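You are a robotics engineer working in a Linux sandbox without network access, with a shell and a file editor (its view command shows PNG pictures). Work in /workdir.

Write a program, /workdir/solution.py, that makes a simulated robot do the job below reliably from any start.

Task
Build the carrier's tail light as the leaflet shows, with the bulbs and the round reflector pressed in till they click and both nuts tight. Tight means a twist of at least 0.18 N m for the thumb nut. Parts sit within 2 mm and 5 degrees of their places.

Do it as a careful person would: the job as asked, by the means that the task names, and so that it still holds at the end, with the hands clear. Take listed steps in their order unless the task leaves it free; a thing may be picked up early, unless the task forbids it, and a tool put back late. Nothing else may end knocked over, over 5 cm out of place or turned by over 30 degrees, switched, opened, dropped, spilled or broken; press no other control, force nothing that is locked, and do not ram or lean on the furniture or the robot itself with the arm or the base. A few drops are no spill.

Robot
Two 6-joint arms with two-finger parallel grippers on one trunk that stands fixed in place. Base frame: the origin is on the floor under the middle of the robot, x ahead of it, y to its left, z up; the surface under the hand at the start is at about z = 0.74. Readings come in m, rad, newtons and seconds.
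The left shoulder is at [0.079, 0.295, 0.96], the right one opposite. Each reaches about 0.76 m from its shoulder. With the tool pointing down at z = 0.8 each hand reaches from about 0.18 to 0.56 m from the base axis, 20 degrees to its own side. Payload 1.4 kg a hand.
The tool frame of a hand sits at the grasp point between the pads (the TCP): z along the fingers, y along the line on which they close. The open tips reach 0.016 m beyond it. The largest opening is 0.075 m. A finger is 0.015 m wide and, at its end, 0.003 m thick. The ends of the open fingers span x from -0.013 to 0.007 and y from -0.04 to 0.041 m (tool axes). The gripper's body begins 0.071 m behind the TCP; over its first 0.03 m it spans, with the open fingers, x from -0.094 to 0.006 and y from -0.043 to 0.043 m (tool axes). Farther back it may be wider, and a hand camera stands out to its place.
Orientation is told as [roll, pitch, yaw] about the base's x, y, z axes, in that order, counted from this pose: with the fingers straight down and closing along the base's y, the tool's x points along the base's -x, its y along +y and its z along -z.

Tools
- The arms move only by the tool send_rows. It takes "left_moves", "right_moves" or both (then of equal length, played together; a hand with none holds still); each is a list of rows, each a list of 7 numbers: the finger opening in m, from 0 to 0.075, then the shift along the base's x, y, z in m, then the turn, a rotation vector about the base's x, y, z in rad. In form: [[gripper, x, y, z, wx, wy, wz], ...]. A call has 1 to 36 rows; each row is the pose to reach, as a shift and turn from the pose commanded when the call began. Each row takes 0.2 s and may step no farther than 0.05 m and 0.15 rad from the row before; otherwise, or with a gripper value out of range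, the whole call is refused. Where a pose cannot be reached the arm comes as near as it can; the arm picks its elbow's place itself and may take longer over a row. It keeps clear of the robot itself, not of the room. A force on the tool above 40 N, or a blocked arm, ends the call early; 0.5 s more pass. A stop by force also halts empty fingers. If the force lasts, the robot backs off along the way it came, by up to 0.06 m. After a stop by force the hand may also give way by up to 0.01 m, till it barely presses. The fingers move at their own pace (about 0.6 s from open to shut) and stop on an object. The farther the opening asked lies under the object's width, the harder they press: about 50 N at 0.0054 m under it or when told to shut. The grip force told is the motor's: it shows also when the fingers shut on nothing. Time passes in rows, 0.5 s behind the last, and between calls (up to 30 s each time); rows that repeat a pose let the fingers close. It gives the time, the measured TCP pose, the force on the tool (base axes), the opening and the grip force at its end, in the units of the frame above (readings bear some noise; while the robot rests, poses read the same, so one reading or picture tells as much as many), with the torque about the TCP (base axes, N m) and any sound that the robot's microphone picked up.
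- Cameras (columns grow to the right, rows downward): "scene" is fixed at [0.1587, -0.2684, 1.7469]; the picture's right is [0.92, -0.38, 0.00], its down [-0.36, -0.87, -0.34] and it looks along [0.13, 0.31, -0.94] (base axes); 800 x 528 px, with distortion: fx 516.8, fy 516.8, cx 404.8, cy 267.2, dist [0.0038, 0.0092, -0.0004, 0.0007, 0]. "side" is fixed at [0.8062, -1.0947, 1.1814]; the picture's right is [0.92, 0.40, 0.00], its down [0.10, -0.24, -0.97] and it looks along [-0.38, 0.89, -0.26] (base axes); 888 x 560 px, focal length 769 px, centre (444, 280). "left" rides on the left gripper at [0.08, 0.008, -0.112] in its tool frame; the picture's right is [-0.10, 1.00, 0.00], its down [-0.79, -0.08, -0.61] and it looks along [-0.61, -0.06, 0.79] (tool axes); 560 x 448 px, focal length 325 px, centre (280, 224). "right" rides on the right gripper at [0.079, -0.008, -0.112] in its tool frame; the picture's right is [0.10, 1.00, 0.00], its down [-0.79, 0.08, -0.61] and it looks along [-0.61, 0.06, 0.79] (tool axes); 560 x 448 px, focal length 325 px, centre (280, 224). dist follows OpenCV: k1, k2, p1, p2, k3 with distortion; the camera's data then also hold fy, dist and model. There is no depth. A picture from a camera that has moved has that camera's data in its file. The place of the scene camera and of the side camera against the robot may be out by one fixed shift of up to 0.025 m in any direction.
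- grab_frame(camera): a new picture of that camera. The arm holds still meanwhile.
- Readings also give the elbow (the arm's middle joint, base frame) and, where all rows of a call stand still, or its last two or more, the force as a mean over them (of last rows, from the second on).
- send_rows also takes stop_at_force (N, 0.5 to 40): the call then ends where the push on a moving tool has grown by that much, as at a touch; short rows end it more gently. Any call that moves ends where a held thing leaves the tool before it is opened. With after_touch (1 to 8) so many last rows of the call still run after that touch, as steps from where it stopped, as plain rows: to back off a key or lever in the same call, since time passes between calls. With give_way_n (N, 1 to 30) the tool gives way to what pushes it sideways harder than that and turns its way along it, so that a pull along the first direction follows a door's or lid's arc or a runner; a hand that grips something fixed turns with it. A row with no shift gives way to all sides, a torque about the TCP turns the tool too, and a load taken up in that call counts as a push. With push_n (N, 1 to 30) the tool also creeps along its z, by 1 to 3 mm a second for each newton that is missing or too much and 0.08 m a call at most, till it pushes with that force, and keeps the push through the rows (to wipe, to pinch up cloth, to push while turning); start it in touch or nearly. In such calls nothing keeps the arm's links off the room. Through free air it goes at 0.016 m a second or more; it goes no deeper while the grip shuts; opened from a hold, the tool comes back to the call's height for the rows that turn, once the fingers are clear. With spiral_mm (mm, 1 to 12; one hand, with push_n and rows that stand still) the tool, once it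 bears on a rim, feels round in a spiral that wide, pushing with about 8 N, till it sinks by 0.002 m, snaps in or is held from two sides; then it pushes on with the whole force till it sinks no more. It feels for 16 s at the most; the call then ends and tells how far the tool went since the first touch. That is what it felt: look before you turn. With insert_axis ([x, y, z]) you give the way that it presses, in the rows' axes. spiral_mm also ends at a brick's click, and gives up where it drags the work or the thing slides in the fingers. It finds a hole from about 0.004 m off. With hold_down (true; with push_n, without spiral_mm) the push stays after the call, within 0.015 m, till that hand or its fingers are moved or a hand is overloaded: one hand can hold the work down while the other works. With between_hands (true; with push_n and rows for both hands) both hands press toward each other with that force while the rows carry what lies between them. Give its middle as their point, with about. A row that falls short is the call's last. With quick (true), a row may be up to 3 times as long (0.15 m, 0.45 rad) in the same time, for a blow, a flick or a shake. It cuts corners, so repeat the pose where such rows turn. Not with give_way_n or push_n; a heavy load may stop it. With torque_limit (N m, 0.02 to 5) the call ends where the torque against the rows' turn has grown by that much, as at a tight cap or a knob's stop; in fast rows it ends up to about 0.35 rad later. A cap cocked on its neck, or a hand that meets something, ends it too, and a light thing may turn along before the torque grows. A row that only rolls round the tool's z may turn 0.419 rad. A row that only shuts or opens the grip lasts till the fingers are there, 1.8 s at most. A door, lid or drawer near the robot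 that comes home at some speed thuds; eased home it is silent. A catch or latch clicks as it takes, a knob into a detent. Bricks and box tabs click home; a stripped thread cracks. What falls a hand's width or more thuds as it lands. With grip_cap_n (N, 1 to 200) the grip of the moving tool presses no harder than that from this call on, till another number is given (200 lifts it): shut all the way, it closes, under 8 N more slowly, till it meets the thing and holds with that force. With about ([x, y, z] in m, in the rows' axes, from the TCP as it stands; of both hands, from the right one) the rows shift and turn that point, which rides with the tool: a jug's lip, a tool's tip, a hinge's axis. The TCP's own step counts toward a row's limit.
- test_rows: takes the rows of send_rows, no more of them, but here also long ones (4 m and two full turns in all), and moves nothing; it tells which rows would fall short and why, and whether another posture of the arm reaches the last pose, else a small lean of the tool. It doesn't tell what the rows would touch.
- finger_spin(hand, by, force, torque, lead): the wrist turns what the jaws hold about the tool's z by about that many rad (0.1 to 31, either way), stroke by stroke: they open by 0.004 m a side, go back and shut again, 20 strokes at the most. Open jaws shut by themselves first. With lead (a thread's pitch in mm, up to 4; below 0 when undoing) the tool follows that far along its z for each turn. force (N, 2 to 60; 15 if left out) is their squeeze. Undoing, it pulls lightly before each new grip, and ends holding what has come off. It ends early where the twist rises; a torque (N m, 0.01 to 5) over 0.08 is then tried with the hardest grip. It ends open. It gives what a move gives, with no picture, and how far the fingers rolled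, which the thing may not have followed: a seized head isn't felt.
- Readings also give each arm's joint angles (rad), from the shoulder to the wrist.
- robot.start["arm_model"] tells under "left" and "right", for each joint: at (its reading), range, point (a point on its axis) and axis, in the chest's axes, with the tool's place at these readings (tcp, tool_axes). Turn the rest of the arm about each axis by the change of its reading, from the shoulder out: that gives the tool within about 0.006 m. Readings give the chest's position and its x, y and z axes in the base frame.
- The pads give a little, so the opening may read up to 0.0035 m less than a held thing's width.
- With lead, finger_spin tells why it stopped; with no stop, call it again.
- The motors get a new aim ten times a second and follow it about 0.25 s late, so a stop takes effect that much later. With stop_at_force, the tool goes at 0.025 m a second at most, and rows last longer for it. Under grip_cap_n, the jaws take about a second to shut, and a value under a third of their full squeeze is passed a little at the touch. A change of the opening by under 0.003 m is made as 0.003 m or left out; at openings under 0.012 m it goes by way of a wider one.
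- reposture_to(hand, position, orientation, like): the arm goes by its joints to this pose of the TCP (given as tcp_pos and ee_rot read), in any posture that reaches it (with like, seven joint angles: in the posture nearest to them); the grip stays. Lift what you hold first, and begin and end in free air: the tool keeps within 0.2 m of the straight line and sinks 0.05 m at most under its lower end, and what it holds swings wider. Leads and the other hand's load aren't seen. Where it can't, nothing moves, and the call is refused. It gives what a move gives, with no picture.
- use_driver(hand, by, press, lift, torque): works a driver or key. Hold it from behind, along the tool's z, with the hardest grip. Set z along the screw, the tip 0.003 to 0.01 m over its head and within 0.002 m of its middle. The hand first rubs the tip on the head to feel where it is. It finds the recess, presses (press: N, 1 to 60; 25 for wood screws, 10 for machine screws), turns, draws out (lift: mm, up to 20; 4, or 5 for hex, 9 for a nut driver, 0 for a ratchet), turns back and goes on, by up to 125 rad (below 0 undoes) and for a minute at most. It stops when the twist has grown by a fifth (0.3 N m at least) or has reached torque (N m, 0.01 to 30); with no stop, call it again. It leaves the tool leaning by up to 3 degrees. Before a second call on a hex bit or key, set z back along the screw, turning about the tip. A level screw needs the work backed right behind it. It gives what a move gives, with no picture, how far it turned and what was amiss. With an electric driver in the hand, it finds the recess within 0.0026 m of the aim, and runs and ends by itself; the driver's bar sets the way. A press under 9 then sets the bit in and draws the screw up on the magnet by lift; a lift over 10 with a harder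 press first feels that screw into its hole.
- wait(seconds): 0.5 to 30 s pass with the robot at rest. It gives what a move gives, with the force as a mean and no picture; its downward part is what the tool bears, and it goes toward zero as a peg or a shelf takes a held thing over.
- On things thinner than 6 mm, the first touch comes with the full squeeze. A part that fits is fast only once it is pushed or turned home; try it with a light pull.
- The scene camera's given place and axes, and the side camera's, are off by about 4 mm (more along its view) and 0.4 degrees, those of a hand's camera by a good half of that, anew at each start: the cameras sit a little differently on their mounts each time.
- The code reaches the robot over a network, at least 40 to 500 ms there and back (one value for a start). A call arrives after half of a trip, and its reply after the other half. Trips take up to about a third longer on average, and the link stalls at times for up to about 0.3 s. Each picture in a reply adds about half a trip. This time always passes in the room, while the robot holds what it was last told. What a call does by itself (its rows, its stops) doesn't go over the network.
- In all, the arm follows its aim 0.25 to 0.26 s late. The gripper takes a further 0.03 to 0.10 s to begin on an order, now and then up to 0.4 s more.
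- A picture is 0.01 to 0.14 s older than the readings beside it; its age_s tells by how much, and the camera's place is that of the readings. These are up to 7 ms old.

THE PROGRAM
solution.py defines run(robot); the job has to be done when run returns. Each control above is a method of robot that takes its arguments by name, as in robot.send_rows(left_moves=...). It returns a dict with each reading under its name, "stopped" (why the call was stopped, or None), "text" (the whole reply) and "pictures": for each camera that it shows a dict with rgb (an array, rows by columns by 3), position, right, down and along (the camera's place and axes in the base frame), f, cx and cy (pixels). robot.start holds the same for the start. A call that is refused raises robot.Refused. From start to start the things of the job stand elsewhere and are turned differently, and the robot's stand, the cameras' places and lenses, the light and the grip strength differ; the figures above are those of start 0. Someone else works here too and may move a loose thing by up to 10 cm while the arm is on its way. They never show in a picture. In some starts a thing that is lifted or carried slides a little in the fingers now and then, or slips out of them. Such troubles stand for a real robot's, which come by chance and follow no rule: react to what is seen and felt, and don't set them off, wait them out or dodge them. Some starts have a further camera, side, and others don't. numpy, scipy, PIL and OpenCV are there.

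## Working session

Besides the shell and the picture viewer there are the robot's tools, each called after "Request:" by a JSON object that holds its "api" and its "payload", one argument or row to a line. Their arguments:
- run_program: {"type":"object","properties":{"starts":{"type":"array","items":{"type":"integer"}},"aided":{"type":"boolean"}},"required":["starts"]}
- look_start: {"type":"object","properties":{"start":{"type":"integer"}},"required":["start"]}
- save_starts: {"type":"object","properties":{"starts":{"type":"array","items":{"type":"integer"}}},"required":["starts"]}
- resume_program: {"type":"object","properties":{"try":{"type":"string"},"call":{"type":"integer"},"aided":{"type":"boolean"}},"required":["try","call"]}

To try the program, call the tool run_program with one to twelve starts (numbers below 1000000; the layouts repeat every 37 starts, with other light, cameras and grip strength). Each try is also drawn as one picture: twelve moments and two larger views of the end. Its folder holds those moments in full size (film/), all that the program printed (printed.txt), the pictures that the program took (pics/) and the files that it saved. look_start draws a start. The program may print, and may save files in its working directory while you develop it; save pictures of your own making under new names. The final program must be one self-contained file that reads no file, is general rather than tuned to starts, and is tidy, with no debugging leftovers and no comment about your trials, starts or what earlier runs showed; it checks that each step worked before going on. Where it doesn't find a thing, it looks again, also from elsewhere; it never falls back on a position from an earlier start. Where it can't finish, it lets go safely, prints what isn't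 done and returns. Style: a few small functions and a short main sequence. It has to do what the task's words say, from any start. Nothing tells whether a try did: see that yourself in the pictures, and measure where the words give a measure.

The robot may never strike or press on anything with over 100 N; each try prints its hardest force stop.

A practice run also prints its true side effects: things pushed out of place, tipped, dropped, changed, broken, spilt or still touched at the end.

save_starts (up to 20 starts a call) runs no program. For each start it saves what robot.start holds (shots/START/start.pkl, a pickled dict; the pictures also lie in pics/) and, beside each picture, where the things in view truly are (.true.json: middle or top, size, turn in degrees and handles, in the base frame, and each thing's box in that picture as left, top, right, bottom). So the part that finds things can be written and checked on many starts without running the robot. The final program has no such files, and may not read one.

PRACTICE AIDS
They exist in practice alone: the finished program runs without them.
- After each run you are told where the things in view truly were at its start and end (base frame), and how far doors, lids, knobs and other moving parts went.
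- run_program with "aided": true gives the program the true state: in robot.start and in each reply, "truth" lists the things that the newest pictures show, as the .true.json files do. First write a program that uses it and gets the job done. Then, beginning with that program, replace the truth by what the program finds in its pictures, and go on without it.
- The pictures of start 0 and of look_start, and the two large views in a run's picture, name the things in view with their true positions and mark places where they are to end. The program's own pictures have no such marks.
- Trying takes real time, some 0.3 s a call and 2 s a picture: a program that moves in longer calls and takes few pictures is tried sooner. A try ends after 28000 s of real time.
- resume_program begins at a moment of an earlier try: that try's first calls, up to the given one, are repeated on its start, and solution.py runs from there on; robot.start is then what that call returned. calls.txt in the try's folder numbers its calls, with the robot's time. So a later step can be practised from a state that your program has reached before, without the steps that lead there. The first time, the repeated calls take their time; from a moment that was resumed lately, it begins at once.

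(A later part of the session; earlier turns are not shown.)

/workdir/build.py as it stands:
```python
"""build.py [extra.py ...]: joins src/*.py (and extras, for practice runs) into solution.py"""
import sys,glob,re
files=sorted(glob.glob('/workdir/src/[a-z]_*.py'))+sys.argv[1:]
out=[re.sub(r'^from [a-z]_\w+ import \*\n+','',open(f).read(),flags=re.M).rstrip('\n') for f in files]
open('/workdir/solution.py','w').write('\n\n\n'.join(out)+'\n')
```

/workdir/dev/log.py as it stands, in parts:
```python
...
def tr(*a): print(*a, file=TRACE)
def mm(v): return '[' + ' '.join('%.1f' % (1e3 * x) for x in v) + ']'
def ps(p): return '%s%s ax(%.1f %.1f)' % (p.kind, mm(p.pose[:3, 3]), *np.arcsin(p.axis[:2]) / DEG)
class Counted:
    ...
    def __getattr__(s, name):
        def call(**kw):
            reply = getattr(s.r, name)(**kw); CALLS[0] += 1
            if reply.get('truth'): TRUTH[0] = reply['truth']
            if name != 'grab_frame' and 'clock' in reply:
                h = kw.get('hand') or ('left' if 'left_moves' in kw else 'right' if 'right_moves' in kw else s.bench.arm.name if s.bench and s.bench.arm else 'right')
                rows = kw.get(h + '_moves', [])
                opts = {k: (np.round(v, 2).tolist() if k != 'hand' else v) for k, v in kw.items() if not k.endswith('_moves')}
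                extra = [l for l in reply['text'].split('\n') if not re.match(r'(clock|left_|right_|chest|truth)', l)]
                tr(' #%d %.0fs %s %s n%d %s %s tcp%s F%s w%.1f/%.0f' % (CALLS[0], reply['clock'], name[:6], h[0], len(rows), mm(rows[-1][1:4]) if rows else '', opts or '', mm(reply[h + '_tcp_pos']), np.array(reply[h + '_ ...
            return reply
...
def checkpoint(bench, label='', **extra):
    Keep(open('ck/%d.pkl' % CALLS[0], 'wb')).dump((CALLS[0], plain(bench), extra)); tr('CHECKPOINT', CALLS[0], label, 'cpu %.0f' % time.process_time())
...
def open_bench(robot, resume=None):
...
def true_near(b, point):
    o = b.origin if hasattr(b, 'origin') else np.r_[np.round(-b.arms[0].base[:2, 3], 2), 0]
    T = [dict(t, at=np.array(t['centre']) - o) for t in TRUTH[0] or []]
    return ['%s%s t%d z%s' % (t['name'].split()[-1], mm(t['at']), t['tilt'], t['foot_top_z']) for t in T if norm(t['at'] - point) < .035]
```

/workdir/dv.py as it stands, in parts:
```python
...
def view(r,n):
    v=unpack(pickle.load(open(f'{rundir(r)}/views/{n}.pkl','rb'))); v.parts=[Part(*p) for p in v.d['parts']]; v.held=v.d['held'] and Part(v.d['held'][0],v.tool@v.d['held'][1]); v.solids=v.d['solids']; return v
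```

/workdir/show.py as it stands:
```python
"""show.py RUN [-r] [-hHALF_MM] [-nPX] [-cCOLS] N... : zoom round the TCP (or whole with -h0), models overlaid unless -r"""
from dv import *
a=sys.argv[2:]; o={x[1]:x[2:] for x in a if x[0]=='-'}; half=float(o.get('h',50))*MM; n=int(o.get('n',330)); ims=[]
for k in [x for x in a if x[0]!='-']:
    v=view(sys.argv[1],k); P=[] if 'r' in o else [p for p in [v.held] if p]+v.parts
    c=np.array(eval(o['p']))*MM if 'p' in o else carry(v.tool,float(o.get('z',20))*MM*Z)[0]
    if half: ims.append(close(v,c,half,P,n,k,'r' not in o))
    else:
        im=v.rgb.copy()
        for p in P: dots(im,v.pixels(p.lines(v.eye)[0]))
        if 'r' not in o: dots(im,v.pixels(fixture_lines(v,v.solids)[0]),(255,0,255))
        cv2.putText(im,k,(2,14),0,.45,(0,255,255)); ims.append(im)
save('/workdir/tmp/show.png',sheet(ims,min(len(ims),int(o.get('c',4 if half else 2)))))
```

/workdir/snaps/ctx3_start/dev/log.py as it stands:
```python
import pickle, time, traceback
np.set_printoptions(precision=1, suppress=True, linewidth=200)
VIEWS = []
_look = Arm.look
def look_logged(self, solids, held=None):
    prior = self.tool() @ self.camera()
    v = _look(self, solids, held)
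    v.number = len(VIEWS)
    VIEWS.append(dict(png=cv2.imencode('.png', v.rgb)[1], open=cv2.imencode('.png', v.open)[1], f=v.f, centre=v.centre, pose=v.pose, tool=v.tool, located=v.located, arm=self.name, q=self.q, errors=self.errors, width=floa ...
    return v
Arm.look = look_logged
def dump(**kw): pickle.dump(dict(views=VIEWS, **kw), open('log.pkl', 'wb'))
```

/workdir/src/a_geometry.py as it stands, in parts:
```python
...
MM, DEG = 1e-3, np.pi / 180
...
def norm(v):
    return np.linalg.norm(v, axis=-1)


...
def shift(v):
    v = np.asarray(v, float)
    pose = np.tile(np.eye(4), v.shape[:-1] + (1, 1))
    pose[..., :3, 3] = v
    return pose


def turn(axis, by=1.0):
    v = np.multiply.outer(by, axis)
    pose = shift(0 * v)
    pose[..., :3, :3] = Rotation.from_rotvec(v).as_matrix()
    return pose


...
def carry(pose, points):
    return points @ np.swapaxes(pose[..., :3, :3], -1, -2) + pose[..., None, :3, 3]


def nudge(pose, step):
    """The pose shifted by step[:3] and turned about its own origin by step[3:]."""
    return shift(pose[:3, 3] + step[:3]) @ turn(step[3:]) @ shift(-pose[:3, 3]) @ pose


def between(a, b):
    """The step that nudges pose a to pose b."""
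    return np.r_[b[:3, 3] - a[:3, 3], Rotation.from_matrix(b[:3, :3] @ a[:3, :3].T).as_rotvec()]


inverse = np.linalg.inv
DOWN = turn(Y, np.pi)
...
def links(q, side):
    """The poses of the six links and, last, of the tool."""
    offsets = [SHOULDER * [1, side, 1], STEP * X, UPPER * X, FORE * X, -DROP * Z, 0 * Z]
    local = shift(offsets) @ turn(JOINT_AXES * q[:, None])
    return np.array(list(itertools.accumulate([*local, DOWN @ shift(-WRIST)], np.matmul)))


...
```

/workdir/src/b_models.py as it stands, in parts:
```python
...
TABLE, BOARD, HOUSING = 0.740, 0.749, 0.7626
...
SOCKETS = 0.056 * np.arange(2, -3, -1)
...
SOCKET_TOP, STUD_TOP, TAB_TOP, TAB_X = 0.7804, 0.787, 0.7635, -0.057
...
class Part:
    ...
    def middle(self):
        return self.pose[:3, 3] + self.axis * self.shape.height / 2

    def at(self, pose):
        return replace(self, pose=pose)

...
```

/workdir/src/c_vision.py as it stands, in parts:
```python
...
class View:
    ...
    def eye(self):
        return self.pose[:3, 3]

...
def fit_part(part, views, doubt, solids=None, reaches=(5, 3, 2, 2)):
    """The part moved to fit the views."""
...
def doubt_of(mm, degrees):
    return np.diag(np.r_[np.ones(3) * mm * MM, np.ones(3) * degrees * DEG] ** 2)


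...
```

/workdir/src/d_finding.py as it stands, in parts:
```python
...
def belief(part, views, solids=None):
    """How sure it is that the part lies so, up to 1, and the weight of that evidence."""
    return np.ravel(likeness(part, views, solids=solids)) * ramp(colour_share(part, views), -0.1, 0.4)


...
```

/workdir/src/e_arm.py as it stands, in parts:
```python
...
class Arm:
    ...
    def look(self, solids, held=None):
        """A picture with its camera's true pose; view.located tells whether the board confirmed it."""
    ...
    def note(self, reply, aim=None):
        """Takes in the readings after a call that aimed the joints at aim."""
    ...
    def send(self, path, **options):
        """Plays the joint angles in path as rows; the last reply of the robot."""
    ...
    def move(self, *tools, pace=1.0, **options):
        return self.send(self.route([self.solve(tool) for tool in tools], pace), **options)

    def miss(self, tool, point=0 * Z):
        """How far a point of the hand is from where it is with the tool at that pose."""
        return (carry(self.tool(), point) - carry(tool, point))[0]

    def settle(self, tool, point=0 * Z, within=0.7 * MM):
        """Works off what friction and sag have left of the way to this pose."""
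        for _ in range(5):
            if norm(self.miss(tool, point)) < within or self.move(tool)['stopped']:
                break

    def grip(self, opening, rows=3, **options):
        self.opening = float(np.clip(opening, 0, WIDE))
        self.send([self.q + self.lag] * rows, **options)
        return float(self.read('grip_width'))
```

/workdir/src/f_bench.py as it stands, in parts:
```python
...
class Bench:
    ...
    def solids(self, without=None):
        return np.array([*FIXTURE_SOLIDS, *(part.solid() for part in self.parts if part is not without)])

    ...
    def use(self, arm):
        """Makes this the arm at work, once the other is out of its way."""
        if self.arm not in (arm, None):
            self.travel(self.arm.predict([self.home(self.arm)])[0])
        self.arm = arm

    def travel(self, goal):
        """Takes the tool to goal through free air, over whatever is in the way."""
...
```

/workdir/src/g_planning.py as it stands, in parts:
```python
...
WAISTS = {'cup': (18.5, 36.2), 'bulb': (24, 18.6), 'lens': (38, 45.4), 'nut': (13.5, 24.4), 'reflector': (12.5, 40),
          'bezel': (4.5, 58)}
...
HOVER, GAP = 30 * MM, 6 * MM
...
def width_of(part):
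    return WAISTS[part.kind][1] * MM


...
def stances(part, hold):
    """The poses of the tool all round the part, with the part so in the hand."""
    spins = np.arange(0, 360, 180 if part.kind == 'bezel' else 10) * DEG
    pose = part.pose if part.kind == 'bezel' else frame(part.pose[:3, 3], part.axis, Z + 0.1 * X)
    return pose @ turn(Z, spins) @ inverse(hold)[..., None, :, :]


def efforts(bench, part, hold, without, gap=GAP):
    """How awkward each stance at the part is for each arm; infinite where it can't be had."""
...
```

```bash
cd /workdir && cut -c1-220 runs/009_start0/trace.txt | tail -45
```

```text
 #28 look r ok tool [-167.7 -100.2 963.6] corr [1.6 -1.1 -0.9] n 407 0.89
 #29 44s send_r r n6 [3.9 -217.9 -3.2]  tcp[207.5 -285.9 959.0] F[6.1 0.4 1.9] w74.9/0 right joints allow a turn about the tool's z of: [2.269, -2.094]
 #30 look r ok tool [-164.6 -307.0 962.5] corr [0.6 -1.1 0.5] n 300 0.85
 #31 47s send_r r n7 [115.4 -33.7 -3.0]  tcp[320.5 -321.5 952.8] F[-0.1  0.   0.1] w74.9/0 right joints allow a turn about the tool's z of: [1.745, -2.443]
 #32 look r ok tool [-51.2 -339.4 958.0] corr [-0.5 -0.2 -0.2] n 287 0.81
 #33 49s send_r r n7 [114.5 15.8 3.0]  tcp[434.7 -303.7 955.9] F[-9.9  1.1 -3.6] w74.9/0 right joints allow a turn about the tool's z of: [0.873, -3.316]
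 #34 look r ok tool [62.5 -322.4 960.4] corr [-0.0 -0.9 -0.1] n 223 0.73
 #35 51s send_r r n5 [98.3 -32.4 -9.6]  tcp[533.6 -338.6 947.1] F[-10.6   4.9  -3.8] w74.9/0 right joints allow a turn about the tool's z of: [0.524, -0.698]
 #36 look r ok tool [161.9 -355.3 950.6] corr [-0.7 0.8 -0.2] n 172 0.78
 #37 54s send_r r n5 [17.1 194.6 2.3]  tcp[549.7 -142.3 952.3] F[-9.3 -0.3 -1.3] w74.9/0 right joints allow a turn about the tool's z of: [0.349, -0.524]
 #38 55s wait r n0  {'seconds': 0.5} tcp[549.5 -142.1 952.4] F[-0.4  0.4  0.5] w74.9/0 
 #39 look r ok tool [177.2 -164.3 953.9] corr [-0.6 0.4 -0.4] n 203 0.94
 #40 57s send_r r n5 [-115.6 57.1 9.3]  tcp[436.2 -90.2 955.1] F[5.2 1.3 0. ] w74.9/0 right joints allow a turn about the tool's z of: [0.698, -0.698]
 #41 look r ok tool [64.7 -114.7 956.7] corr [0.6 -0.2 -0.9] n 291 0.79
 #42 59s send_r r n5 [-117.2 7.8 0.7]  tcp[320.4 -78.2 959.4] F[5.5 2.  2.4] w74.9/0 right joints allow a turn about the tool's z of: [1.047, -3.142]
 #43 look r ok tool [-51.0 -103.9 961.5] corr [-0.4 -0.3 -0.3] n 451 0.84
 #44 70s send_r r n7 [32.9 -204.0 -149.6]  tcp[351.8 -281.7 810.8] F[-1.9  0.   1.4] w74.9/0 right joints allow a turn about the tool's z of: [1.745, -2.443]
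 #45 look r ok tool [-17.5 -301.0 820.0] corr [-1.2 -0.4 0.5] n 197 0.77
 #46 74s send_r r n14 [30.1 -21.1 0.4]  tcp[382.8 -303.0 810.6] F[-8.6 -2.4  2. ] w74.9/0 right joints allow a turn about the tool's z of: [2.967, -1.047]
 #47 look r ok tool [13.9 -326.2 816.5] corr [0.9 -1.3 -0.5] n 150 0.90
 #48 82s send_r r n14 [-124.6 -165.6 180.1]  tcp[257.8 -470.1 988.7] F[ 1.9 -1.3  0.4] w74.9/0 right joints allow a turn about the tool's z of: [2.269, -1.92]
 #49 84s send_r l n9 [26.8 -90.3 -172.9]  tcp[287.2 378.4 817.6] F[-5.2 -0.9  1.1] w74.9/0 left joints allow a turn about the tool's z of: [1.745, -2.443]
 #50 look l ok tool [-83.0 356.3 818.9] corr [-1.4 -0.8 -0.4] n 39 1.00
 #51 87s send_r l n8 [1.7 -37.7 -3.5]  tcp[286.5 341.6 813.9] F[ 3.2  1.4 -0.9] w74.9/0 left joints allow a turn about the tool's z of: [2.793, -1.396]
 #52 look l ok tool [-82.3 319.2 814.9] corr [-0.4 0.1 -0.1] n 38 0.95
bezel[97.0 0.0 759.0] ax(0.0 0.0) 
lens[-118.5 -343.8 745.7] ax(-0.1 -13.0) red
lens[-150.5 32.1 748.6] ax(0.8 -1.4) red
lens[-161.8 344.6 744.6] ax(-0.5 12.9) red
lens[-152.1 154.5 748.8] ax(0.2 -0.4) orange
lens[-167.0 -128.1 749.3] ax(0.3 -0.0) white
reflector[-121.9 -220.0 749.4] ax(0.1 0.3) red
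nut[69.0 -300.8 748.7] ax(-0.1 0.0) brass
nut[91.8 -232.1 748.7] ax(0.4 0.4) brass
bulb[26.8 -267.9 749.6] ax(0.3 -0.1) white
bulb[26.8 -225.6 749.5] ax(-0.0 -0.4) white
bulb[-157.1 -219.9 759.1] ax(-83.3 6.7) white
bulb[157.9 -256.6 750.5] ax(33.8 -56.2) white
bulb[-1.7 -289.3 762.6] ax(0.9 -84.7) white
cup[-62.9 236.8 748.9] ax(-0.1 0.3) chrome
cup[17.9 302.2 748.3] ax(0.1 -0.2) chrome
cup[90.1 302.2 748.7] ax(-0.1 0.2) chrome
cup[143.0 276.0 746.1] ax(23.7 2.1) chrome
cup[-68.5 338.8 752.6] ax(3.2 68.1) chrome
CHECKPOINT 52 stock cpu 18
```

```bash
cd /workdir && sed -i "s/if not re.match(r'(clock|left_|right_|chest|truth)', l)/if not re.match(r'(clock|left[_ ]|right[_ ]|chest|truth)', l)/" dev/log.py && cat > dev/x.py <<'E'
def hold_of(kind, lean=0, depth=9.5, x=-1, waist=None):
    return shift([x * MM, 0, depth * MM]) @ DOWN @ turn(Y, lean * DEG) @ shift(-(waist or WAISTS[kind][0]) * MM * Z)
def best_stance(b, arm, part, hold, without, gap=GAP):
    e = efforts(b, part, hold[None], without, gap)[b.arms.index(arm), 0]
    tr('stance cost %.2f' % e.min(), 'spin', e.argmin() * 10)
    return stances(part, hold)[e.argmin()]
def in_hand(b, view, mm_=2, deg=4):
    p = b.held.at(view.tool @ b.held.pose)
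    R = np.kron(np.eye(2), view.tool[:3, :3])
    q = fit_part(p, [view], R @ doubt_of(np.array([mm_, .4, mm_]), np.array([1, deg, 1.5])) @ R.T, b.solids())
    h = q.at(inverse(view.tool) @ q.pose)
    tr('in hand', ps(b.held), '->', ps(h), 'belief %.2f' % belief(q, [view], b.solids())[0], 'world', ps(q))
    b.held = h
def xpick(b, arm, part, hold, cap=20, tool=None, gap=GAP):
    tr('PICK', ps(part))
    tool = best_stance(b, arm, part, hold, part) if tool is None else tool
    b.use(arm); arm.opening = width_of(part) + 2 * gap
    b.travel(shift(HOVER * Z) @ tool)
    v = b.look()
    q = fit_part(part, [v], doubt_of(np.array([1.5, 1.5, .4]), 1), b.solids(part))
    tr('refit', ps(q), 'belief %.2f' % belief(q, [v], b.solids(part))[0])
    tool = shift(q.middle - part.middle) @ tool; part.pose = q.pose
    arm.move(shift(12 * MM * Z) @ tool, tool, stop_at_force=12)
    tr('miss', mm(arm.miss(tool, 12 * MM * Z))); arm.settle(tool, 12 * MM * Z)
    v = b.look(); tr('miss', mm(arm.miss(tool, 12 * MM * Z)))
    arm.grip(0, grip_cap_n=cap)
    b.parts.remove(part); b.held = part.at(inverse(arm.tool()) @ part.pose)
    in_hand(b, b.look(), 1, 1)
    arm.move(shift(HOVER * Z) @ tool)
    in_hand(b, b.look())
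    tr(true_near(b, (arm.tool() @ b.held.pose)[:3, 3]))
def xover(b, seat, up=6):
    arm = b.arm
    tool = best_stance(b, arm, seat, b.held.pose, None, 0)
    b.travel(shift(HOVER * Z) @ tool)
    in_hand(b, b.look(), 1, 2)
    tool = min(stances(seat, b.held.pose), key=lambda t: norm(between(t, tool)))
    tool = shift(up * MM * Z) @ tool; foot = b.held.pose[:3, 3]
    arm.move(tool); arm.settle(tool, foot)
    in_hand(b, b.look(), .5, 1); tr('miss', mm(arm.miss(tool, foot)), true_near(b, seat.middle))
    return tool
def foot(b): tr('foot', ps(b.held.at(b.arm.tool() @ b.held.pose)))
def near(b, kind, x, y): return min((p for p in b.parts if p.kind == kind), key=lambda p: norm(p.middle[:2] - np.array([x, y]) * MM))
E
cat > dev/e2.py <<'E'
def run(robot):
    b = open_bench(robot, '/workdir/runs/009_start0/ck/52.pkl'); b.origin = np.array([.373, .02, 0]); L, R = b.arms
    cup = near(b, 'cup', -63, 237)
    xpick(b, L, cup, hold_of('cup', 0, 9.5))
    checkpoint(b, 'cup held')
    tool = xover(b, Part('cup', shift([0, SOCKETS[0], SOCKET_TOP])), 3)
    checkpoint(b, 'over')
    L.move(shift(-22 * MM * Z) @ tool, stop_at_force=8); foot(b)
    in_hand(b, b.look(), 1, 2); tr(true_near(b, L.tool()[:3, 3]))
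    L.grip(0.048)
    cup = b.held.at(L.tool() @ b.held.pose); b.held = None; b.parts.append(cup)
    b.look()
    L.move(shift(30 * MM * Z) @ tool)
    v = b.look(); tr(true_near(b, cup.middle))
    tr(ps(fit_part(cup, [v], doubt_of(1, 2), b.solids(cup))))
    checkpoint(b, 'cup placed')
E
./py build.py dev/log.py dev/x.py dev/e2.py
```

```text
(no output)
```

Request:
{"api": "resume_program", "payload": {
  "try": "009_start0",
  "call": 52,
  "aided": true
}}

```text
start 0: the program ran to its end; ended at 111 s after 23 calls; force stops 0; side effects: none; picture: runs/010_start0/film.png
truly, at the start (base frame, m): reflector cup middle [0.463, 0.322, 0.76], turned -90.0 degrees; orange lens middle [0.221, 0.174, 0.773], turned 143.0 degrees; reflector cup middle [0.52, 0.297, 0.756], turned 88.0 degrees; red lens middle [0.223, 0.051, 0.773], turned 91.0 degrees; reflector cup middle [0.391, 0.322, 0.76], turned -90.0 degrees; red lens middle [0.254, -0.33, 0.769], turned -54.0 degrees; reflector cup middle [0.31, 0.257, 0.76], turned 57.0 degrees; white lens middle [0.206, -0.108, 0.773], turned 121.0 degrees; reflector cup middle [0.305, 0.37, 0.757], turned -161.0 degrees; red lens middle [0.211, 0.37, 0.769], turned 144.0 degrees; lens bezel middle [0.47, 0.02, 0.763], turned -90.0 degrees; push-fit bulb middle [0.4, -0.206, 0.767], turned -90.0 degrees; push-fit bulb middle [0.4, -0.248, 0.767], turned -90.0 degrees; push-fit bulb middle [0.541, -0.251, 0.749], turned 123.0 degrees; push-fit bulb middle [0.198, -0.198, 0.758], turned -6.0 degrees; push-fit bulb middle [0.372, -0.287, 0.758], turned 87.0 degrees
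truly, at the end (base frame, m): reflector cup middle [0.463, 0.322, 0.76], turned -90.0 degrees; orange lens middle [0.221, 0.174, 0.773], turned 143.0 degrees; reflector cup middle [0.52, 0.297, 0.756], turned 88.0 degrees; red lens middle [0.223, 0.051, 0.773], turned 91.0 degrees; reflector cup middle [0.391, 0.322, 0.76], turned -90.0 degrees; red lens middle [0.254, -0.33, 0.769], turned -54.0 degrees; reflector cup middle [0.372, 0.132, 0.78], turned 37.0 degrees; white lens middle [0.206, -0.108, 0.773], turned 121.0 degrees; reflector cup middle [0.305, 0.37, 0.757], turned -161.0 degrees; red lens middle [0.211, 0.37, 0.769], turned 144.0 degrees; lens bezel middle [0.47, 0.02, 0.763], turned -90.0 degrees; push-fit bulb middle [0.4, -0.206, 0.767], turned -90.0 degrees; push-fit bulb middle [0.4, -0.248, 0.767], turned -90.0 degrees; push-fit bulb middle [0.541, -0.251, 0.749], turned 123.0 degrees; push-fit bulb middle [0.198, -0.195, 0.758], turned 82.0 degrees; push-fit bulb middle [0.374, -0.287, 0.759], turned 0.0 degrees
```

```bash
cd /workdir && cut -c1-260 runs/010_start0/trace.txt; head -60 runs/010_start0/calls.txt | tail -12
```

```text
PICK cup[-62.9 236.8 748.9] ax(-0.1 0.3)
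stance cost 0.00 spin 0
 #53 90s send_r l n9 [20.6 -85.0 -9.3]  tcp[307.5 255.8 805.4] F[0.7 0.9 1.7] w47.9/0 
 #54 look l ok tool [-65.3 238.3 804.1] corr [-0.7 0.5 0.4] n 161 0.90
refit cup[-62.5 236.8 748.9] ax(-0.3 0.4) belief 0.56
 #55 92s send_r l n1 [-0.5 -1.0 -29.0] {'stop_at_force': 12} tcp[307.1 255.6 777.3] F[ 0.1 -0.9  1.7] w47.9/0 
miss [-1.8 0.9 -0.8]
 #56 94s send_r l n1 [5.5 -1.7 4.1]  tcp[308.5 254.4 778.3] F[-0.3  2.  -2.6] w47.9/0 
 #57 look l ok tool [-63.8 236.7 776.8] corr [0.2 0.1 -0.2] n 122 0.86
miss [-0.3 -0.4 -0.0]
 #58 96s send_r l n3 [0.0 0.0 0.0] {'grip_cap_n': 20} tcp[309.5 254.8 778.3] F[ 0.6  0.6 -1.3] w36.7/17 
 #59 look l ok tool [-63.2 236.8 776.8] corr [-0.2 0.1 0.1] n 143 0.88
in hand cup[-0.4 0.4 27.9] ax(0.1 0.0) -> cup[-0.6 0.0 27.8] ax(0.2 -0.1) belief 0.37 world cup[-62.4 236.6 749.0] ax(-0.4 0.2)
 #60 97s send_r l n1 [0.1 1.6 31.2]  tcp[310.8 255.3 809.2] F[-0.4  1.3 -1.7] w36.7/17 
 #61 look l ok tool [-62.0 236.2 807.1] corr [0.3 -0.3 -0.2] n 180 0.89
in hand cup[-0.6 0.0 27.8] ax(0.2 -0.1) -> cup[-0.9 -0.2 28.0] ax(0.5 -0.2) belief 0.53 world cup[-60.8 235.8 779.1] ax(-1.0 0.3)
['cup[-62.0 236.0 790.0] t0 z[0.779, 0.801]']
CHECKPOINT 61 cup held cpu 1
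stance cost 0.00 spin 340
 #62 100s send_r l n5 [58.1 -127.0 26.8]  tcp[369.6 126.9 837.7] F[-7.3  5.2 -0.4] w36.7/17 
 #63 look l ok tool [-1.9 112.8 836.0] corr [0.6 -0.8 0.3] n 329 0.94
in hand cup[-0.9 -0.2 28.0] ax(0.5 -0.2) -> cup[-0.9 -0.2 28.0] ax(0.2 -0.1) belief 0.40 world cup[-1.6 112.3 807.9] ax(0.6 -0.1)
 #64 101s send_r l n1 [-1.6 -1.3 -27.9]  tcp[367.7 126.2 810.9] F[0.5 0.5 0.8] w36.7/16 
 #65 102s send_r l n1 [4.2 -0.3 5.0]  tcp[369.6 126.5 812.6] F[ 1.5 -1.2 -0.3] w36.7/17 
 #66 103s send_r l n1 [2.4 0.2 -0.3]  tcp[372.0 126.6 812.7] F[ 2.1 -1.5  0.1] w36.7/17 
 #67 104s send_r l n1 [-0.3 1.0 0.0]  tcp[372.5 127.9 812.6] F[-1.8  0.9 -0.2] w36.7/17 
 #68 105s send_r l n1 [-1.5 -1.3 2.5]  tcp[372.0 127.6 813.5] F[-0.6 -0.5 -0.4] w36.7/17 
 #69 look l ok tool [-0.8 112.8 811.2] corr [-0.5 -0.0 -0.4] n 281 0.90
in hand cup[-0.9 -0.2 28.0] ax(0.2 -0.1) -> cup[-0.8 -0.2 28.1] ax(-0.2 0.1) belief 0.37 world cup[-0.4 112.3 783.1] ax(0.5 -0.0)
miss [-0.1 0.3 -0.0] ['cup[-1.0 113.0 794.0] t1 z[0.783, 0.805]']
CHECKPOINT 69 over cpu 1
 #70 107s send_r l n1 [-2.7 0.9 -27.0] {'stop_at_force': 8} tcp[371.4 126.4 799.2] F[ 0.4 -0.8  0.6] w36.7/17 stopped in row 1 (left hand): the force on the tool changed by as much as was asked; the commanded pose now lies on the row's line, as far along as th
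foot cup[-0.3 111.9 769.0] ax(0.5 0.0)
 #71 look l ok tool [-1.1 112.7 797.1] corr [-0.4 0.2 0.0] n 246 0.89
in hand cup[-0.8 -0.2 28.1] ax(-0.2 0.1) -> cup[-1.1 -0.3 28.3] ax(0.2 -0.0) belief 0.47 world cup[-0.4 112.0 768.9] ax(0.1 0.0)
['cup[-1.0 112.0 780.0] t0 z[0.769, 0.791]']
 #72 109s send_r l n3 [0.0 0.0 0.0]  tcp[371.9 127.0 799.2] F[ 0.3 -0.8  1.2] w47.9/0 
 #73 look l ok tool [-1.1 112.6 797.1] corr [-0.4 -0.0 -0.0] n 241 0.86
 #74 111s send_r l n2 [2.9 0.3 47.9]  tcp[371.2 127.3 842.7] F[ 0.7  0.4 -3. ] w47.9/0 
 #75 look l ok tool [-1.5 113.0 839.9] corr [0.1 0.2 -0.5] n 326 0.89
['cup[-1.0 112.0 780.0] t0 z[0.769, 0.791]']
cup[-0.2 112.0 768.7] ax(-0.5 0.1)
CHECKPOINT 75 cup placed cpu 1
49 84.4 s send_rows
50 84.6 s grab_frame
51 87.2 s send_rows
52 87.4 s grab_frame
53 90.2 s send_rows
54 90.4 s grab_frame
55 92.5 s send_rows
56 93.5 s send_rows
57 93.7 s grab_frame
58 95.8 s send_rows
59 96.0 s grab_frame
60 97.2 s send_rows
```

```bash
cd /workdir && sed -i "s/' | '.join(extra)\[:400\]/re.sub(r'the force on the tool changed by as much as was asked; the commanded pose now lies[^|]*', 'TOUCH ', ' | '.join(extra))[:400]/" dev/log.py && cat > dev/e2.py <<'E'
def run(robot):
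    b = open_bench(robot, '/workdir/runs/010_start0/ck/75.pkl'); b.origin = np.array([.373, .02, 0]); L, R = b.arms
    p = near(b, 'bulb', 27, -225)
    xpick(b, R, p, hold_of('bulb', 0, 10, waist=29))
    checkpoint(b, 'bulb held')
    tool = xover(b, Part('bulb', shift([0, SOCKETS[0], SOCKET_TOP])), 3)
    checkpoint(b, 'over')
    R.move(shift(-22 * MM * Z) @ tool, stop_at_force=6); foot(b)
    in_hand(b, b.look(), 1, 2); tr(true_near(b, R.tool()[:3, 3]))
    checkpoint(b, 'touch')
    for k in range(4):
        R.note(R.robot.send_rows(right_moves=[[0, 0, 0, -.004, 0, 0, 0]] * 3)); foot(b)
        in_hand(b, b.look(), 1, 2); tr(true_near(b, R.tool()[:3, 3]))
    R.move(R.tool())
    R.grip(0.026)
    p = b.held.at(R.tool() @ b.held.pose); b.held = None; b.parts.append(p)
    R.move(shift(30 * MM * Z) @ tool)
    v = b.look(); tr(true_near(b, p.middle))
    tr(ps(fit_part(p, [v], doubt_of(1, 2), b.solids(p))))
    checkpoint(b, 'bulb placed')
E
./py build.py dev/log.py dev/x.py dev/e2.py
```

```text
(no output)
```

Request:
{"api": "resume_program", "payload": {
  "try": "010_start0",
  "call": 75,
  "aided": true
}}

```text
start 0: the program ran to its end; ended at 155 s after 39 calls; force stops 0; side effects: none; picture: runs/011_start0/film.png
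truly, at the start (base frame, m): reflector cup middle [0.463, 0.322, 0.76], turned -90.0 degrees; orange lens middle [0.221, 0.174, 0.773], turned 143.0 degrees; reflector cup middle [0.52, 0.297, 0.756], turned 88.0 degrees; red lens middle [0.223, 0.051, 0.773], turned 91.0 degrees; reflector cup middle [0.391, 0.322, 0.76], turned -90.0 degrees; red lens middle [0.254, -0.33, 0.769], turned -54.0 degrees; reflector cup middle [0.31, 0.257, 0.76], turned 57.0 degrees; white lens middle [0.206, -0.108, 0.773], turned 121.0 degrees; reflector cup middle [0.305, 0.37, 0.757], turned -161.0 degrees; red lens middle [0.211, 0.37, 0.769], turned 144.0 degrees; lens bezel middle [0.47, 0.02, 0.763], turned -90.0 degrees; push-fit bulb middle [0.4, -0.206, 0.767], turned -90.0 degrees; push-fit bulb middle [0.4, -0.248, 0.767], turned -90.0 degrees; push-fit bulb middle [0.541, -0.251, 0.749], turned 123.0 degrees; push-fit bulb middle [0.198, -0.198, 0.758], turned -6.0 degrees; push-fit bulb middle [0.372, -0.287, 0.758], turned 87.0 degrees
truly, at the end (base frame, m): reflector cup middle [0.463, 0.322, 0.76], turned -90.0 degrees; orange lens middle [0.221, 0.174, 0.773], turned 143.0 degrees; reflector cup middle [0.52, 0.297, 0.756], turned 88.0 degrees; red lens middle [0.223, 0.051, 0.773], turned 91.0 degrees; reflector cup middle [0.391, 0.322, 0.76], turned -90.0 degrees; red lens middle [0.254, -0.33, 0.769], turned -54.0 degrees; reflector cup middle [0.372, 0.132, 0.78], turned 37.0 degrees; white lens middle [0.206, -0.108, 0.773], turned 121.0 degrees; reflector cup middle [0.305, 0.37, 0.757], turned -161.0 degrees; red lens middle [0.211, 0.37, 0.769], turned 144.0 degrees; lens bezel middle [0.47, 0.02, 0.763], turned -90.0 degrees; push-fit bulb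 middle [0.373, 0.132, 0.788], turned -168.0 degrees; push-fit bulb middle [0.4, -0.248, 0.767], turned -90.0 degrees; push-fit bulb middle [0.541, -0.251, 0.749], turned 123.0 degrees; push-fit bulb middle [0.198, -0.195, 0.758], turned 82.0 degrees; push-fit bulb middle [0.374, -0.287, 0.759], turned 0.0 degrees
```

```bash
cd /workdir && cut -c1-300 runs/011_start0/trace.txt
```

```text
PICK bulb[26.8 -225.6 749.5] ax(-0.0 -0.4)
stance cost 0.00 spin 10
 #76 114s send_r l n10 [-115.8 342.5 144.5]  tcp[260.3 475.7 992.7] F[-2.4 -2.5 -2.1] w47.9/0 
 #77 115s wait l n0  {'seconds': 0.5} tcp[260.3 475.6 992.5] F[1.7 1.4 0.5] w47.9/0 
 #78 118s send_r r n9 [138.5 269.1 -178.4]  tcp[394.3 -202.0 811.1] F[-7.  -3.   0.6] w30.2/0 
 #79 look r ok tool [20.9 -226.6 813.2] corr [-2.1 1.0 0.6] n 244 0.90
refit bulb[27.2 -225.7 749.6] ax(0.2 -0.3) belief 0.73
 #80 120s send_r r n1 [1.6 -0.4 -28.2] {'stop_at_force': 12} tcp[398.9 -201.6 784.0] F[-0.1  0.4  1.3] w30.2/0 
miss [-0.4 -0.4 -2.7]
 #81 121s send_r r n1 [0.4 0.3 2.8]  tcp[397.4 -201.2 782.3] F[ 8.2  2.  -2. ] w30.2/0 
 #82 122s send_r r n1 [4.8 0.6 6.0]  tcp[400.0 -202.1 786.7] F[-1.8  0.1 -0.6] w30.2/0 
 #83 look r ok tool [26.4 -225.8 787.5] corr [-0.5 0.8 -0.5] n 226 0.88
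miss [0.4 0.0 -0.8]
 #84 125s send_r r n3 [0.0 0.0 0.0] {'grip_cap_n': 20} tcp[401.0 -201.9 789.0] F[ 0.4  0.7 -0.3] w17.3/18 
 #85 look r ok tool [27.3 -226.0 789.9] corr [-0.3 0.0 0.1] n 229 0.89
in hand bulb[0.7 0.1 40.4] ax(-0.7 0.2) -> bulb[0.8 0.0 40.1] ax(-0.9 0.1) belief 0.42 world bulb[26.8 -225.7 749.8] ax(0.3 -0.3)
 #86 126s send_r r n1 [0.4 -0.8 32.2]  tcp[402.2 -200.1 821.7] F[-0.7 -0.8 -2. ] w17.3/19 
 #87 look r ok tool [29.2 -225.3 822.1] corr [0.5 -0.4 -0.3] n 235 0.89
in hand bulb[0.8 0.0 40.1] ax(-0.9 0.1) -> bulb[1.3 -0.5 40.0] ax(-1.5 0.7) belief 0.37 world bulb[28.6 -225.7 782.1] ax(0.6 0.5)
['bulb[29.0 -225.0 799.0] t1 z[0.781, 0.817]']
CHECKPOINT 87 bulb held cpu 1
stance cost 0.84 spin 290
 #88 130s send_r r n14 [-35.7 345.4 34.7]  tcp[366.7 144.9 861.1] F[ -9.1 -11.7  -1.5] w17.3/18 
 #89 131s wait r n0  {'seconds': 0.5} tcp[366.9 145.1 861.6] F[-2.  -4.   0.4] w17.3/19 
 #90 132s wait r n0  {'seconds': 0.5} tcp[367.0 145.1 861.6] F[-2.1 -4.1 -1.4] w17.3/19 
 #91 look r ok tool [-0.5 113.4 854.4] corr [-0.6 -0.2 -0.1] n 250 0.88
in hand bulb[1.3 -0.5 40.0] ax(-1.5 0.7) -> bulb[1.0 -0.6 40.2] ax(-0.8 0.8) belief 0.43 world bulb[-0.3 113.0 814.3] ax(-0.6 1.0)
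 #92 134s send_r r n2 [1.1 -1.6 -30.9]  tcp[366.8 142.7 828.3] F[ 8.5 10.4  4.7] w17.6/19 
 #93 135s wait r n0  {'seconds': 0.5} tcp[366.5 142.8 828.5] F[ 6.8 10.1  1.5] w17.6/19 
 #94 136s send_r r n1 [2.4 0.4 2.2]  tcp[368.0 142.9 828.3] F[ 8.8 11.4 -0.7] w17.6/19 
 #95 138s wait r n0  {'seconds': 0.5} tcp[368.0 143.4 827.3] F[2.3 2.5 0.4] w17.6/18 
 #96 139s send_r r n1 [0.4 -0.1 3.4]  tcp[370.4 144.3 834.5] F[-3.1 -3.7 -0.3] w17.6/19 
 #97 140s send_r r n1 [-4.2 -2.1 -6.3]  tcp[367.6 141.2 829.5] F[1.5 2.9 0.1] w17.6/18 
 #98 141s send_r r n1 [1.1 2.1 1.2]  tcp[368.5 142.7 829.5] F[ -9.2 -11.1  -0.4] w17.6/19 
 #99 142s send_r r n1 [0.4 0.7 2.3]  tcp[368.8 143.8 826.4] F[ 4.4  5.2 -0.3] w17.6/19 
 #100 look r ok tool [0.2 111.8 819.0] corr [-0.6 -0.1 -0.2] n 201 0.82
in hand bulb[1.0 -0.6 40.2] ax(-0.8 0.8) -> bulb[1.0 -0.6 40.2] ax(-0.8 0.6) belief 0.31 world bulb[-0.0 112.2 778.8] ax(-0.2 -0.0)
miss [0.2 0.2 -4.6] ['cup[-1.0 112.0 780.0] t0 z[0.769, 0.791]', 'bulb[0.0 112.0 796.0] t1 z[0.778, 0.814]']
CHECKPOINT 100 over cpu 1
 #101 143s send_r r n1 [-1.7 -2.1 -26.4] {'stop_at_force': 6} tcp[369.4 143.6 821.2] F[ 4.1  7.1 -0.4] w17.6/19 stopped in row 1 (right hand): TOUCH 
foot bulb[0.7 112.1 773.6] ax(-0.3 -0.1)
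 #102 look r ok tool [0.1 112.1 813.5] corr [-0.7 0.5 -0.3] n 198 0.80
in hand bulb[1.0 -0.6 40.2] ax(-0.8 0.6) -> bulb[1.1 -0.6 40.2] ax(-1.0 0.5) belief 0.14 world bulb[-0.0 112.6 773.2] ax(-0.4 -0.4)
['cup[-1.0 112.0 780.0] t0 z[0.769, 0.791]', 'bulb[0.0 112.0 791.0] t1 z[0.773, 0.809]']
CHECKPOINT 102 touch cpu 1
 #103 145s send_r r n3 [0.0 0.0 -4.0]  tcp[367.9 143.9 818.0] F[2.4 4.1 1.4] w17.3/19 
foot bulb[-0.4 112.1 770.2] ax(-0.4 -0.4)
 #104 look r ok tool [-0.1 111.8 810.8] corr [0.1 0.2 0.4] n 192 0.82
in hand bulb[1.1 -0.6 40.2] ax(-1.0 0.5) -> bulb[1.2 -0.6 40.3] ax(-0.9 0.5) belief 0.21 world bulb[-0.3 112.5 770.6] ax(-0.5 -0.4)
['cup[-1.0 112.0 780.0] t0 z[0.769, 0.791]', 'bulb[0.0 112.0 788.0] t1 z[0.77, 0.807]']
 #105 147s send_r r n3 [0.0 0.0 -4.0]  tcp[367.5 144.3 817.8] F[2.  2.2 2.1] w17.3/19 
foot bulb[-0.4 112.6 770.1] ax(-0.5 -0.5)
 #106 look r ok tool [-0.2 112.0 810.9] corr [0.1 0.0 0.5] n 195 0.82
in hand bulb[1.2 -0.6 40.3] ax(-0.9 0.5) -> bulb[1.2 -0.5 40.3] ax(-0.9 0.5) belief 0.20 world bulb[-0.3 112.7 770.6] ax(-0.5 -0.4)
['cup[-1.0 112.0 780.0] t0 z[0.769, 0.791]', 'bulb[0.0 112.0 788.0] t1 z[0.77, 0.806]']
 #107 149s send_r r n3 [0.0 0.0 -4.0]  tcp[367.8 144.4 817.5] F[2.1 2.9 2.9] w17.3/18 
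foot bulb[-0.2 112.9 769.9] ax(-0.5 -0.4)
 #108 look r ok tool [-0.1 112.1 810.8] corr [0.0 0.0 0.5] n 196 0.81
in hand bulb[1.2 -0.5 40.3] ax(-0.9 0.5) -> bulb[1.3 -0.5 40.3] ax(-0.9 0.5) belief 0.19 world bulb[-0.2 113.0 770.4] ax(-0.5 -0.5)
['cup[-1.0 112.0 780.0] t0 z[0.769, 0.791]', 'bulb[0.0 112.0 788.0] t1 z[0.77, 0.806]']
 #109 151s send_r r n3 [0.0 0.0 -4.0]  tcp[367.6 144.8 817.4] F[3.4 2.5 3.6] w17.3/19 
foot bulb[-0.1 113.5 769.9] ax(-0.7 -0.8)
 #110 look r ok tool [-0.2 112.2 810.7] corr [0.1 -0.2 0.5] n 194 0.79
in hand bulb[1.3 -0.5 40.3] ax(-0.9 0.5) -> bulb[1.3 -0.5 40.4] ax(-0.8 0.5) belief 0.17 world bulb[-0.1 113.4 770.3] ax(-0.8 -0.8)
['cup[-1.0 112.0 780.0] t0 z[0.769, 0.791]', 'bulb[0.0 113.0 788.0] t1 z[0.77, 0.806]']
 #111 152s send_r r n1 [0.0 -0.0 0.0]  tcp[367.6 144.8 817.3] F[2.6 3.1 3. ] w17.3/19 
 #112 154s send_r r n3 [0.0 0.0 0.0]  tcp[368.1 144.7 818.7] F[0.7 1.2 1.8] w26.3/0 
 #113 155s send_r r n2 [2.1 -2.7 41.5]  tcp[370.2 142.6 850.9] F[-3.  -2.2 -0.9] w26.3/0 
 #114 look r ok tool [0.9 112.0 843.9] corr [-0.2 -0.0 -0.1] n 221 0.86
['cup[-1.0 112.0 780.0] t0 z[0.769, 0.791]', 'bulb[0.0 112.0 788.0] t0 z[0.77, 0.806]']
bulb[-0.1 112.9 772.2] ax(-0.1 -1.3)
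CHECKPOINT 114 bulb placed cpu 1
```

```bash
cd /workdir && cat > dev/e2.py <<'E'
def run(robot):
    b = open_bench(robot, '/workdir/runs/011_start0/ck/114.pkl'); b.origin = np.array([.373, .02, 0]); L, R = b.arms
    R.grip(0, grip_cap_n=200)
    v = b.look()
    t = R.tool(); t = shift(np.array([0, .112, .808]) - carry(t, 16 * MM * Z)[0]) @ t
    R.move(t, stop_at_force=8); tr('tip', mm(carry(R.tool(), 16 * MM * Z)[0]))
    b.look()
    for n in (10, 20, 30):
        r = R.send([R.q + R.lag] * 12, push_n=n); tr(r['text']); tr('tip', mm(carry(R.tool(), 16 * MM * Z)[0]))
        b.look(); tr(true_near(b, R.tool()[:3, 3] - .02 * Z))
    R.move(shift(30 * MM * Z) @ t); tr('tip', mm(carry(R.tool(), 16 * MM * Z)[0]))
    R.move(shift(30 * MM * Z) @ t); tr('tip', mm(carry(R.tool(), 16 * MM * Z)[0]))
    b.look(); tr(true_near(b, np.array([0, .112, .79])))
    checkpoint(b, 'pressed')
E
./py build.py dev/log.py dev/x.py dev/e2.py; ./py show.py 11 -r -h40 85 87 100 102 104 110 114; cp tmp/show.png tmp/show1.png
```

```text
(no output)
```

Request:
{"api": "resume_program", "payload": {
  "try": "011_start0",
  "call": 114,
  "aided": true
}}

```text
start 0: the program ran to its end; ended at 176 s after 16 calls; force stops 0; side effects: tail bulb0 is still touched; picture: runs/012_start0/film.png
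truly, at the start (base frame, m): reflector cup middle [0.463, 0.322, 0.76], turned -90.0 degrees; orange lens middle [0.221, 0.174, 0.773], turned 143.0 degrees; reflector cup middle [0.52, 0.297, 0.756], turned 88.0 degrees; red lens middle [0.223, 0.051, 0.773], turned 91.0 degrees; reflector cup middle [0.391, 0.322, 0.76], turned -90.0 degrees; red lens middle [0.254, -0.33, 0.769], turned -54.0 degrees; reflector cup middle [0.31, 0.257, 0.76], turned 57.0 degrees; white lens middle [0.206, -0.108, 0.773], turned 121.0 degrees; reflector cup middle [0.305, 0.37, 0.757], turned -161.0 degrees; red lens middle [0.211, 0.37, 0.769], turned 144.0 degrees; lens bezel middle [0.47, 0.02, 0.763], turned -90.0 degrees; push-fit bulb middle [0.4, -0.206, 0.767], turned -90.0 degrees; push-fit bulb middle [0.4, -0.248, 0.767], turned -90.0 degrees; push-fit bulb middle [0.541, -0.251, 0.749], turned 123.0 degrees; push-fit bulb middle [0.198, -0.198, 0.758], turned -6.0 degrees; push-fit bulb middle [0.372, -0.287, 0.758], turned 87.0 degrees
truly, at the end (base frame, m): reflector cup middle [0.463, 0.322, 0.76], turned -90.0 degrees; orange lens middle [0.221, 0.174, 0.773], turned 143.0 degrees; reflector cup middle [0.52, 0.297, 0.756], turned 88.0 degrees; red lens middle [0.223, 0.051, 0.773], turned 91.0 degrees; reflector cup middle [0.391, 0.322, 0.76], turned -90.0 degrees; red lens middle [0.254, -0.329, 0.769], turned -54.0 degrees; reflector cup middle [0.373, 0.133, 0.78], turned 37.0 degrees; white lens middle [0.206, -0.108, 0.773], turned 121.0 degrees; reflector cup middle [0.305, 0.37, 0.757], turned -161.0 degrees; red lens middle [0.211, 0.37, 0.769], turned 144.0 degrees; lens bezel middle [0.47, 0.02, 0.763], turned -90.0 degrees; push-fit bulb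 middle [0.374, 0.134, 0.788], turned -169.0 degrees; push-fit bulb middle [0.4, -0.248, 0.767], turned -90.0 degrees; push-fit bulb middle [0.541, -0.251, 0.749], turned 123.0 degrees; push-fit bulb middle [0.198, -0.195, 0.758], turned 82.0 degrees; push-fit bulb middle [0.374, -0.287, 0.759], turned 0.0 degrees
```

```bash
cd /workdir && cut -c1-400 runs/012_start0/trace.txt | grep -v '^left\|^chest\|elbow\|angles\|ee_rot\|torque'
```

```text
 #115 157s send_r r n3 [0.0 0.0 0.0] {'grip_cap_n': 200} tcp[370.1 142.2 849.1] F[-2.7 -4.2 -0.6] w0.0/35 
 #116 look r ok tool [0.9 111.5 842.1] corr [-0.1 -0.1 -0.1] n 309 0.89
 #117 158s send_r r n1 [-2.4 1.9 -18.3] {'stop_at_force': 8} tcp[369.8 144.6 849.5] F[-3.3 -5.1 -1.1] w0.0/34 stopped in row 1 (right hand): TOUCH 
tip [1.9 113.1 826.5]
 #118 look r ok tool [1.9 112.8 842.7] corr [0.3 -0.6 0.1] n 312 0.89
 #119 162s send_r r n12 [0.0 0.0 0.0] {'push_n': 10} tcp[372.1 147.3 829.6] F[3.3 4.2 7.4] w0.0/34 
clock: 162.1
right_tcp_pos: [0.3721, 0.1473, 0.8296]
right_contact_force: [3.3, 4.2, 7.4]
right_mean force: [3.56, 4.39, 5.02]
right_grip_width: 0.0
right_gripper_force: 33.5
right joints allow a turn about the tool's z of: [0.0, -0.349]
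tip [4.0 115.5 806.4]
 #120 look r ok tool [3.6 115.1 823.6] corr [-0.1 -0.5 1.2] n 278 0.86
['cup[-1.0 112.0 780.0] t0 z[0.769, 0.791]', 'bulb[1.0 113.0 789.0] t7 z[0.769, 0.808]']
 #121 166s send_r r n12 [0.0 0.0 0.0] {'push_n': 20} tcp[371.9 148.3 826.7] F[-1.7 -3.2 16.5] w0.0/34 
clock: 165.6
right_tcp_pos: [0.3719, 0.1483, 0.8267]
right_contact_force: [-1.7, -3.2, 16.5]
right_mean force: [1.76, 0.42, 15.29]
right_grip_width: 0.0
right_gripper_force: 34.5
right joints allow a turn about the tool's z of: [0.0, -0.349]
tip [3.1 117.3 804.1]
 #122 look r ok tool [4.7 114.8 823.0] corr [1.8 -2.2 2.9] n 274 0.86
['cup[-1.0 113.0 780.0] t0 z[0.769, 0.791]', 'bulb[1.0 114.0 788.0] t8 z[0.769, 0.808]']
 #123 169s send_r r n12 [0.0 0.0 0.0] {'push_n': 30} tcp[372.3 149.0 824.1] F[ -5.2 -10.8  26.9] w0.0/35 
clock: 169.1
right_tcp_pos: [0.3723, 0.149, 0.8241]
right_contact_force: [-5.2, -10.8, 26.9]
right_mean force: [-4.43, -8.25, 24.22]
right_grip_width: 0.0
right_gripper_force: 34.7
right joints allow a turn about the tool's z of: [0.0, -0.349]
tip [4.0 117.8 802.8]
 #124 look r ok tool [4.8 115.4 823.5] corr [0.7 -1.9 4.7] n 319 0.80
['cup[-1.0 113.0 780.0] t0 z[0.769, 0.791]', 'bulb[1.0 114.0 788.0] t8 z[0.769, 0.808]']
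 #125 171s send_r r n2 [-5.4 -6.2 29.0]  tcp[371.1 149.5 825.2] F[ 3.6  1.9 20.8] w0.0/34 
 #126 172s wait r n0  {'seconds': 0.5} tcp[371.1 149.6 825.0] F[-2.2 -6.9 18.1] w0.0/34 
 #127 173s wait r n0  {'seconds': 0.5} tcp[371.1 149.7 825.0] F[-2.9 -6.8 17.4] w0.0/34 
tip [4.9 116.8 804.9]
 #128 174s send_r r n2 [-3.8 -5.6 35.7]  tcp[370.8 148.4 827.9] F[2.6 1.  9.8] w0.0/34 
 #129 176s wait r n0  {'seconds': 0.5} tcp[370.8 148.5 827.8] F[2.7 0.9 9. ] w0.0/34 
tip [4.3 115.8 807.5]
 #130 look r ok tool [4.0 115.1 822.5] corr [0.2 -0.9 -1.0] n 271 0.85
['cup[0.0 113.0 780.0] t0 z[0.769, 0.791]', 'bulb[1.0 114.0 788.0] t7 z[0.768, 0.807]']
CHECKPOINT 130 pressed cpu 1
```

View /workdir/tmp/show1.png

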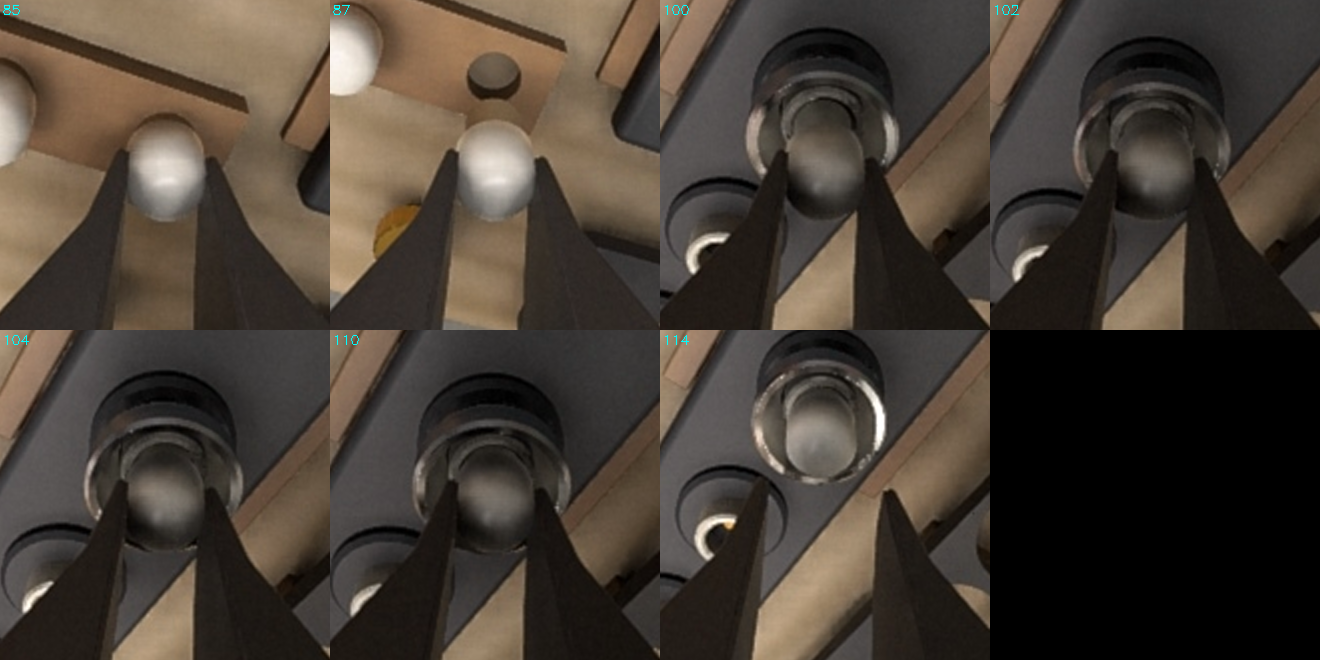

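```bash
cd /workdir
cat > dev/e2.py <<'E'
def run(robot):
    b = open_bench(robot, '/workdir/runs/009_start0/ck/52.pkl'); b.origin = np.array([.373, .02, 0]); L, R = b.arms
    b.use(R); R.opening = 0.0
    D = []; rng = np.random.default_rng(0)
    for place in ([-.09, -.10, BOARD], [.02, .03, HOUSING]):
        t = shift(np.array(place) + .016 * Z) @ turn(Z, .5) @ DOWN
        b.travel(shift(.04 * Z) @ t); b.look()
        R.move(shift(.004 * Z) @ t)
        cmd = links(R.q + R.lag, R.side)[6]; c0 = cmd
        def go(new):
            nonlocal cmd
            row = [0.0, *map(float, between(cmd, new))]; cmd = new
            r = R.note(R.robot.send_rows(right_moves=[row] * 6))
            r2 = R.note(R.robot.wait(seconds=1))
            v = b.look() if len(D) % 3 == 0 else None
            D.append(dict(cmd=cmd, r={k: x for k, x in r.items() if k != 'truth'}, r2={k: x for k, x in r2.items() if k != 'truth'}, q=R.q, view=v and v.tool, pred=R.tool()))
        e0 = R.errors.copy(), R.doubt.copy()
        for dz in (0, -8, -16, -24, -32):
            go(shift(dz * MM * Z) @ c0); R.errors, R.doubt = e0
        for k in range(14):
            go(nudge(c0, np.r_[rng.uniform(-6, 6, 2) * MM, rng.uniform(-36, -20) * MM, rng.uniform(-.03, .03, 3)])); R.errors, R.doubt = e0
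        for dz in (-24, -16, -8, 0, 8):
            go(shift(dz * MM * Z) @ c0); R.errors, R.doubt = e0
        r = R.move(shift(-.01 * Z) @ t, stop_at_force=8); tr(r['text']); tr(r['stopped'])
        R.move(shift(.04 * Z) @ t)
    pickle.dump(D, open('D.pkl', 'wb'))
E
./py build.py dev/log.py dev/x.py dev/e2.py
```

```text
(no output)
```

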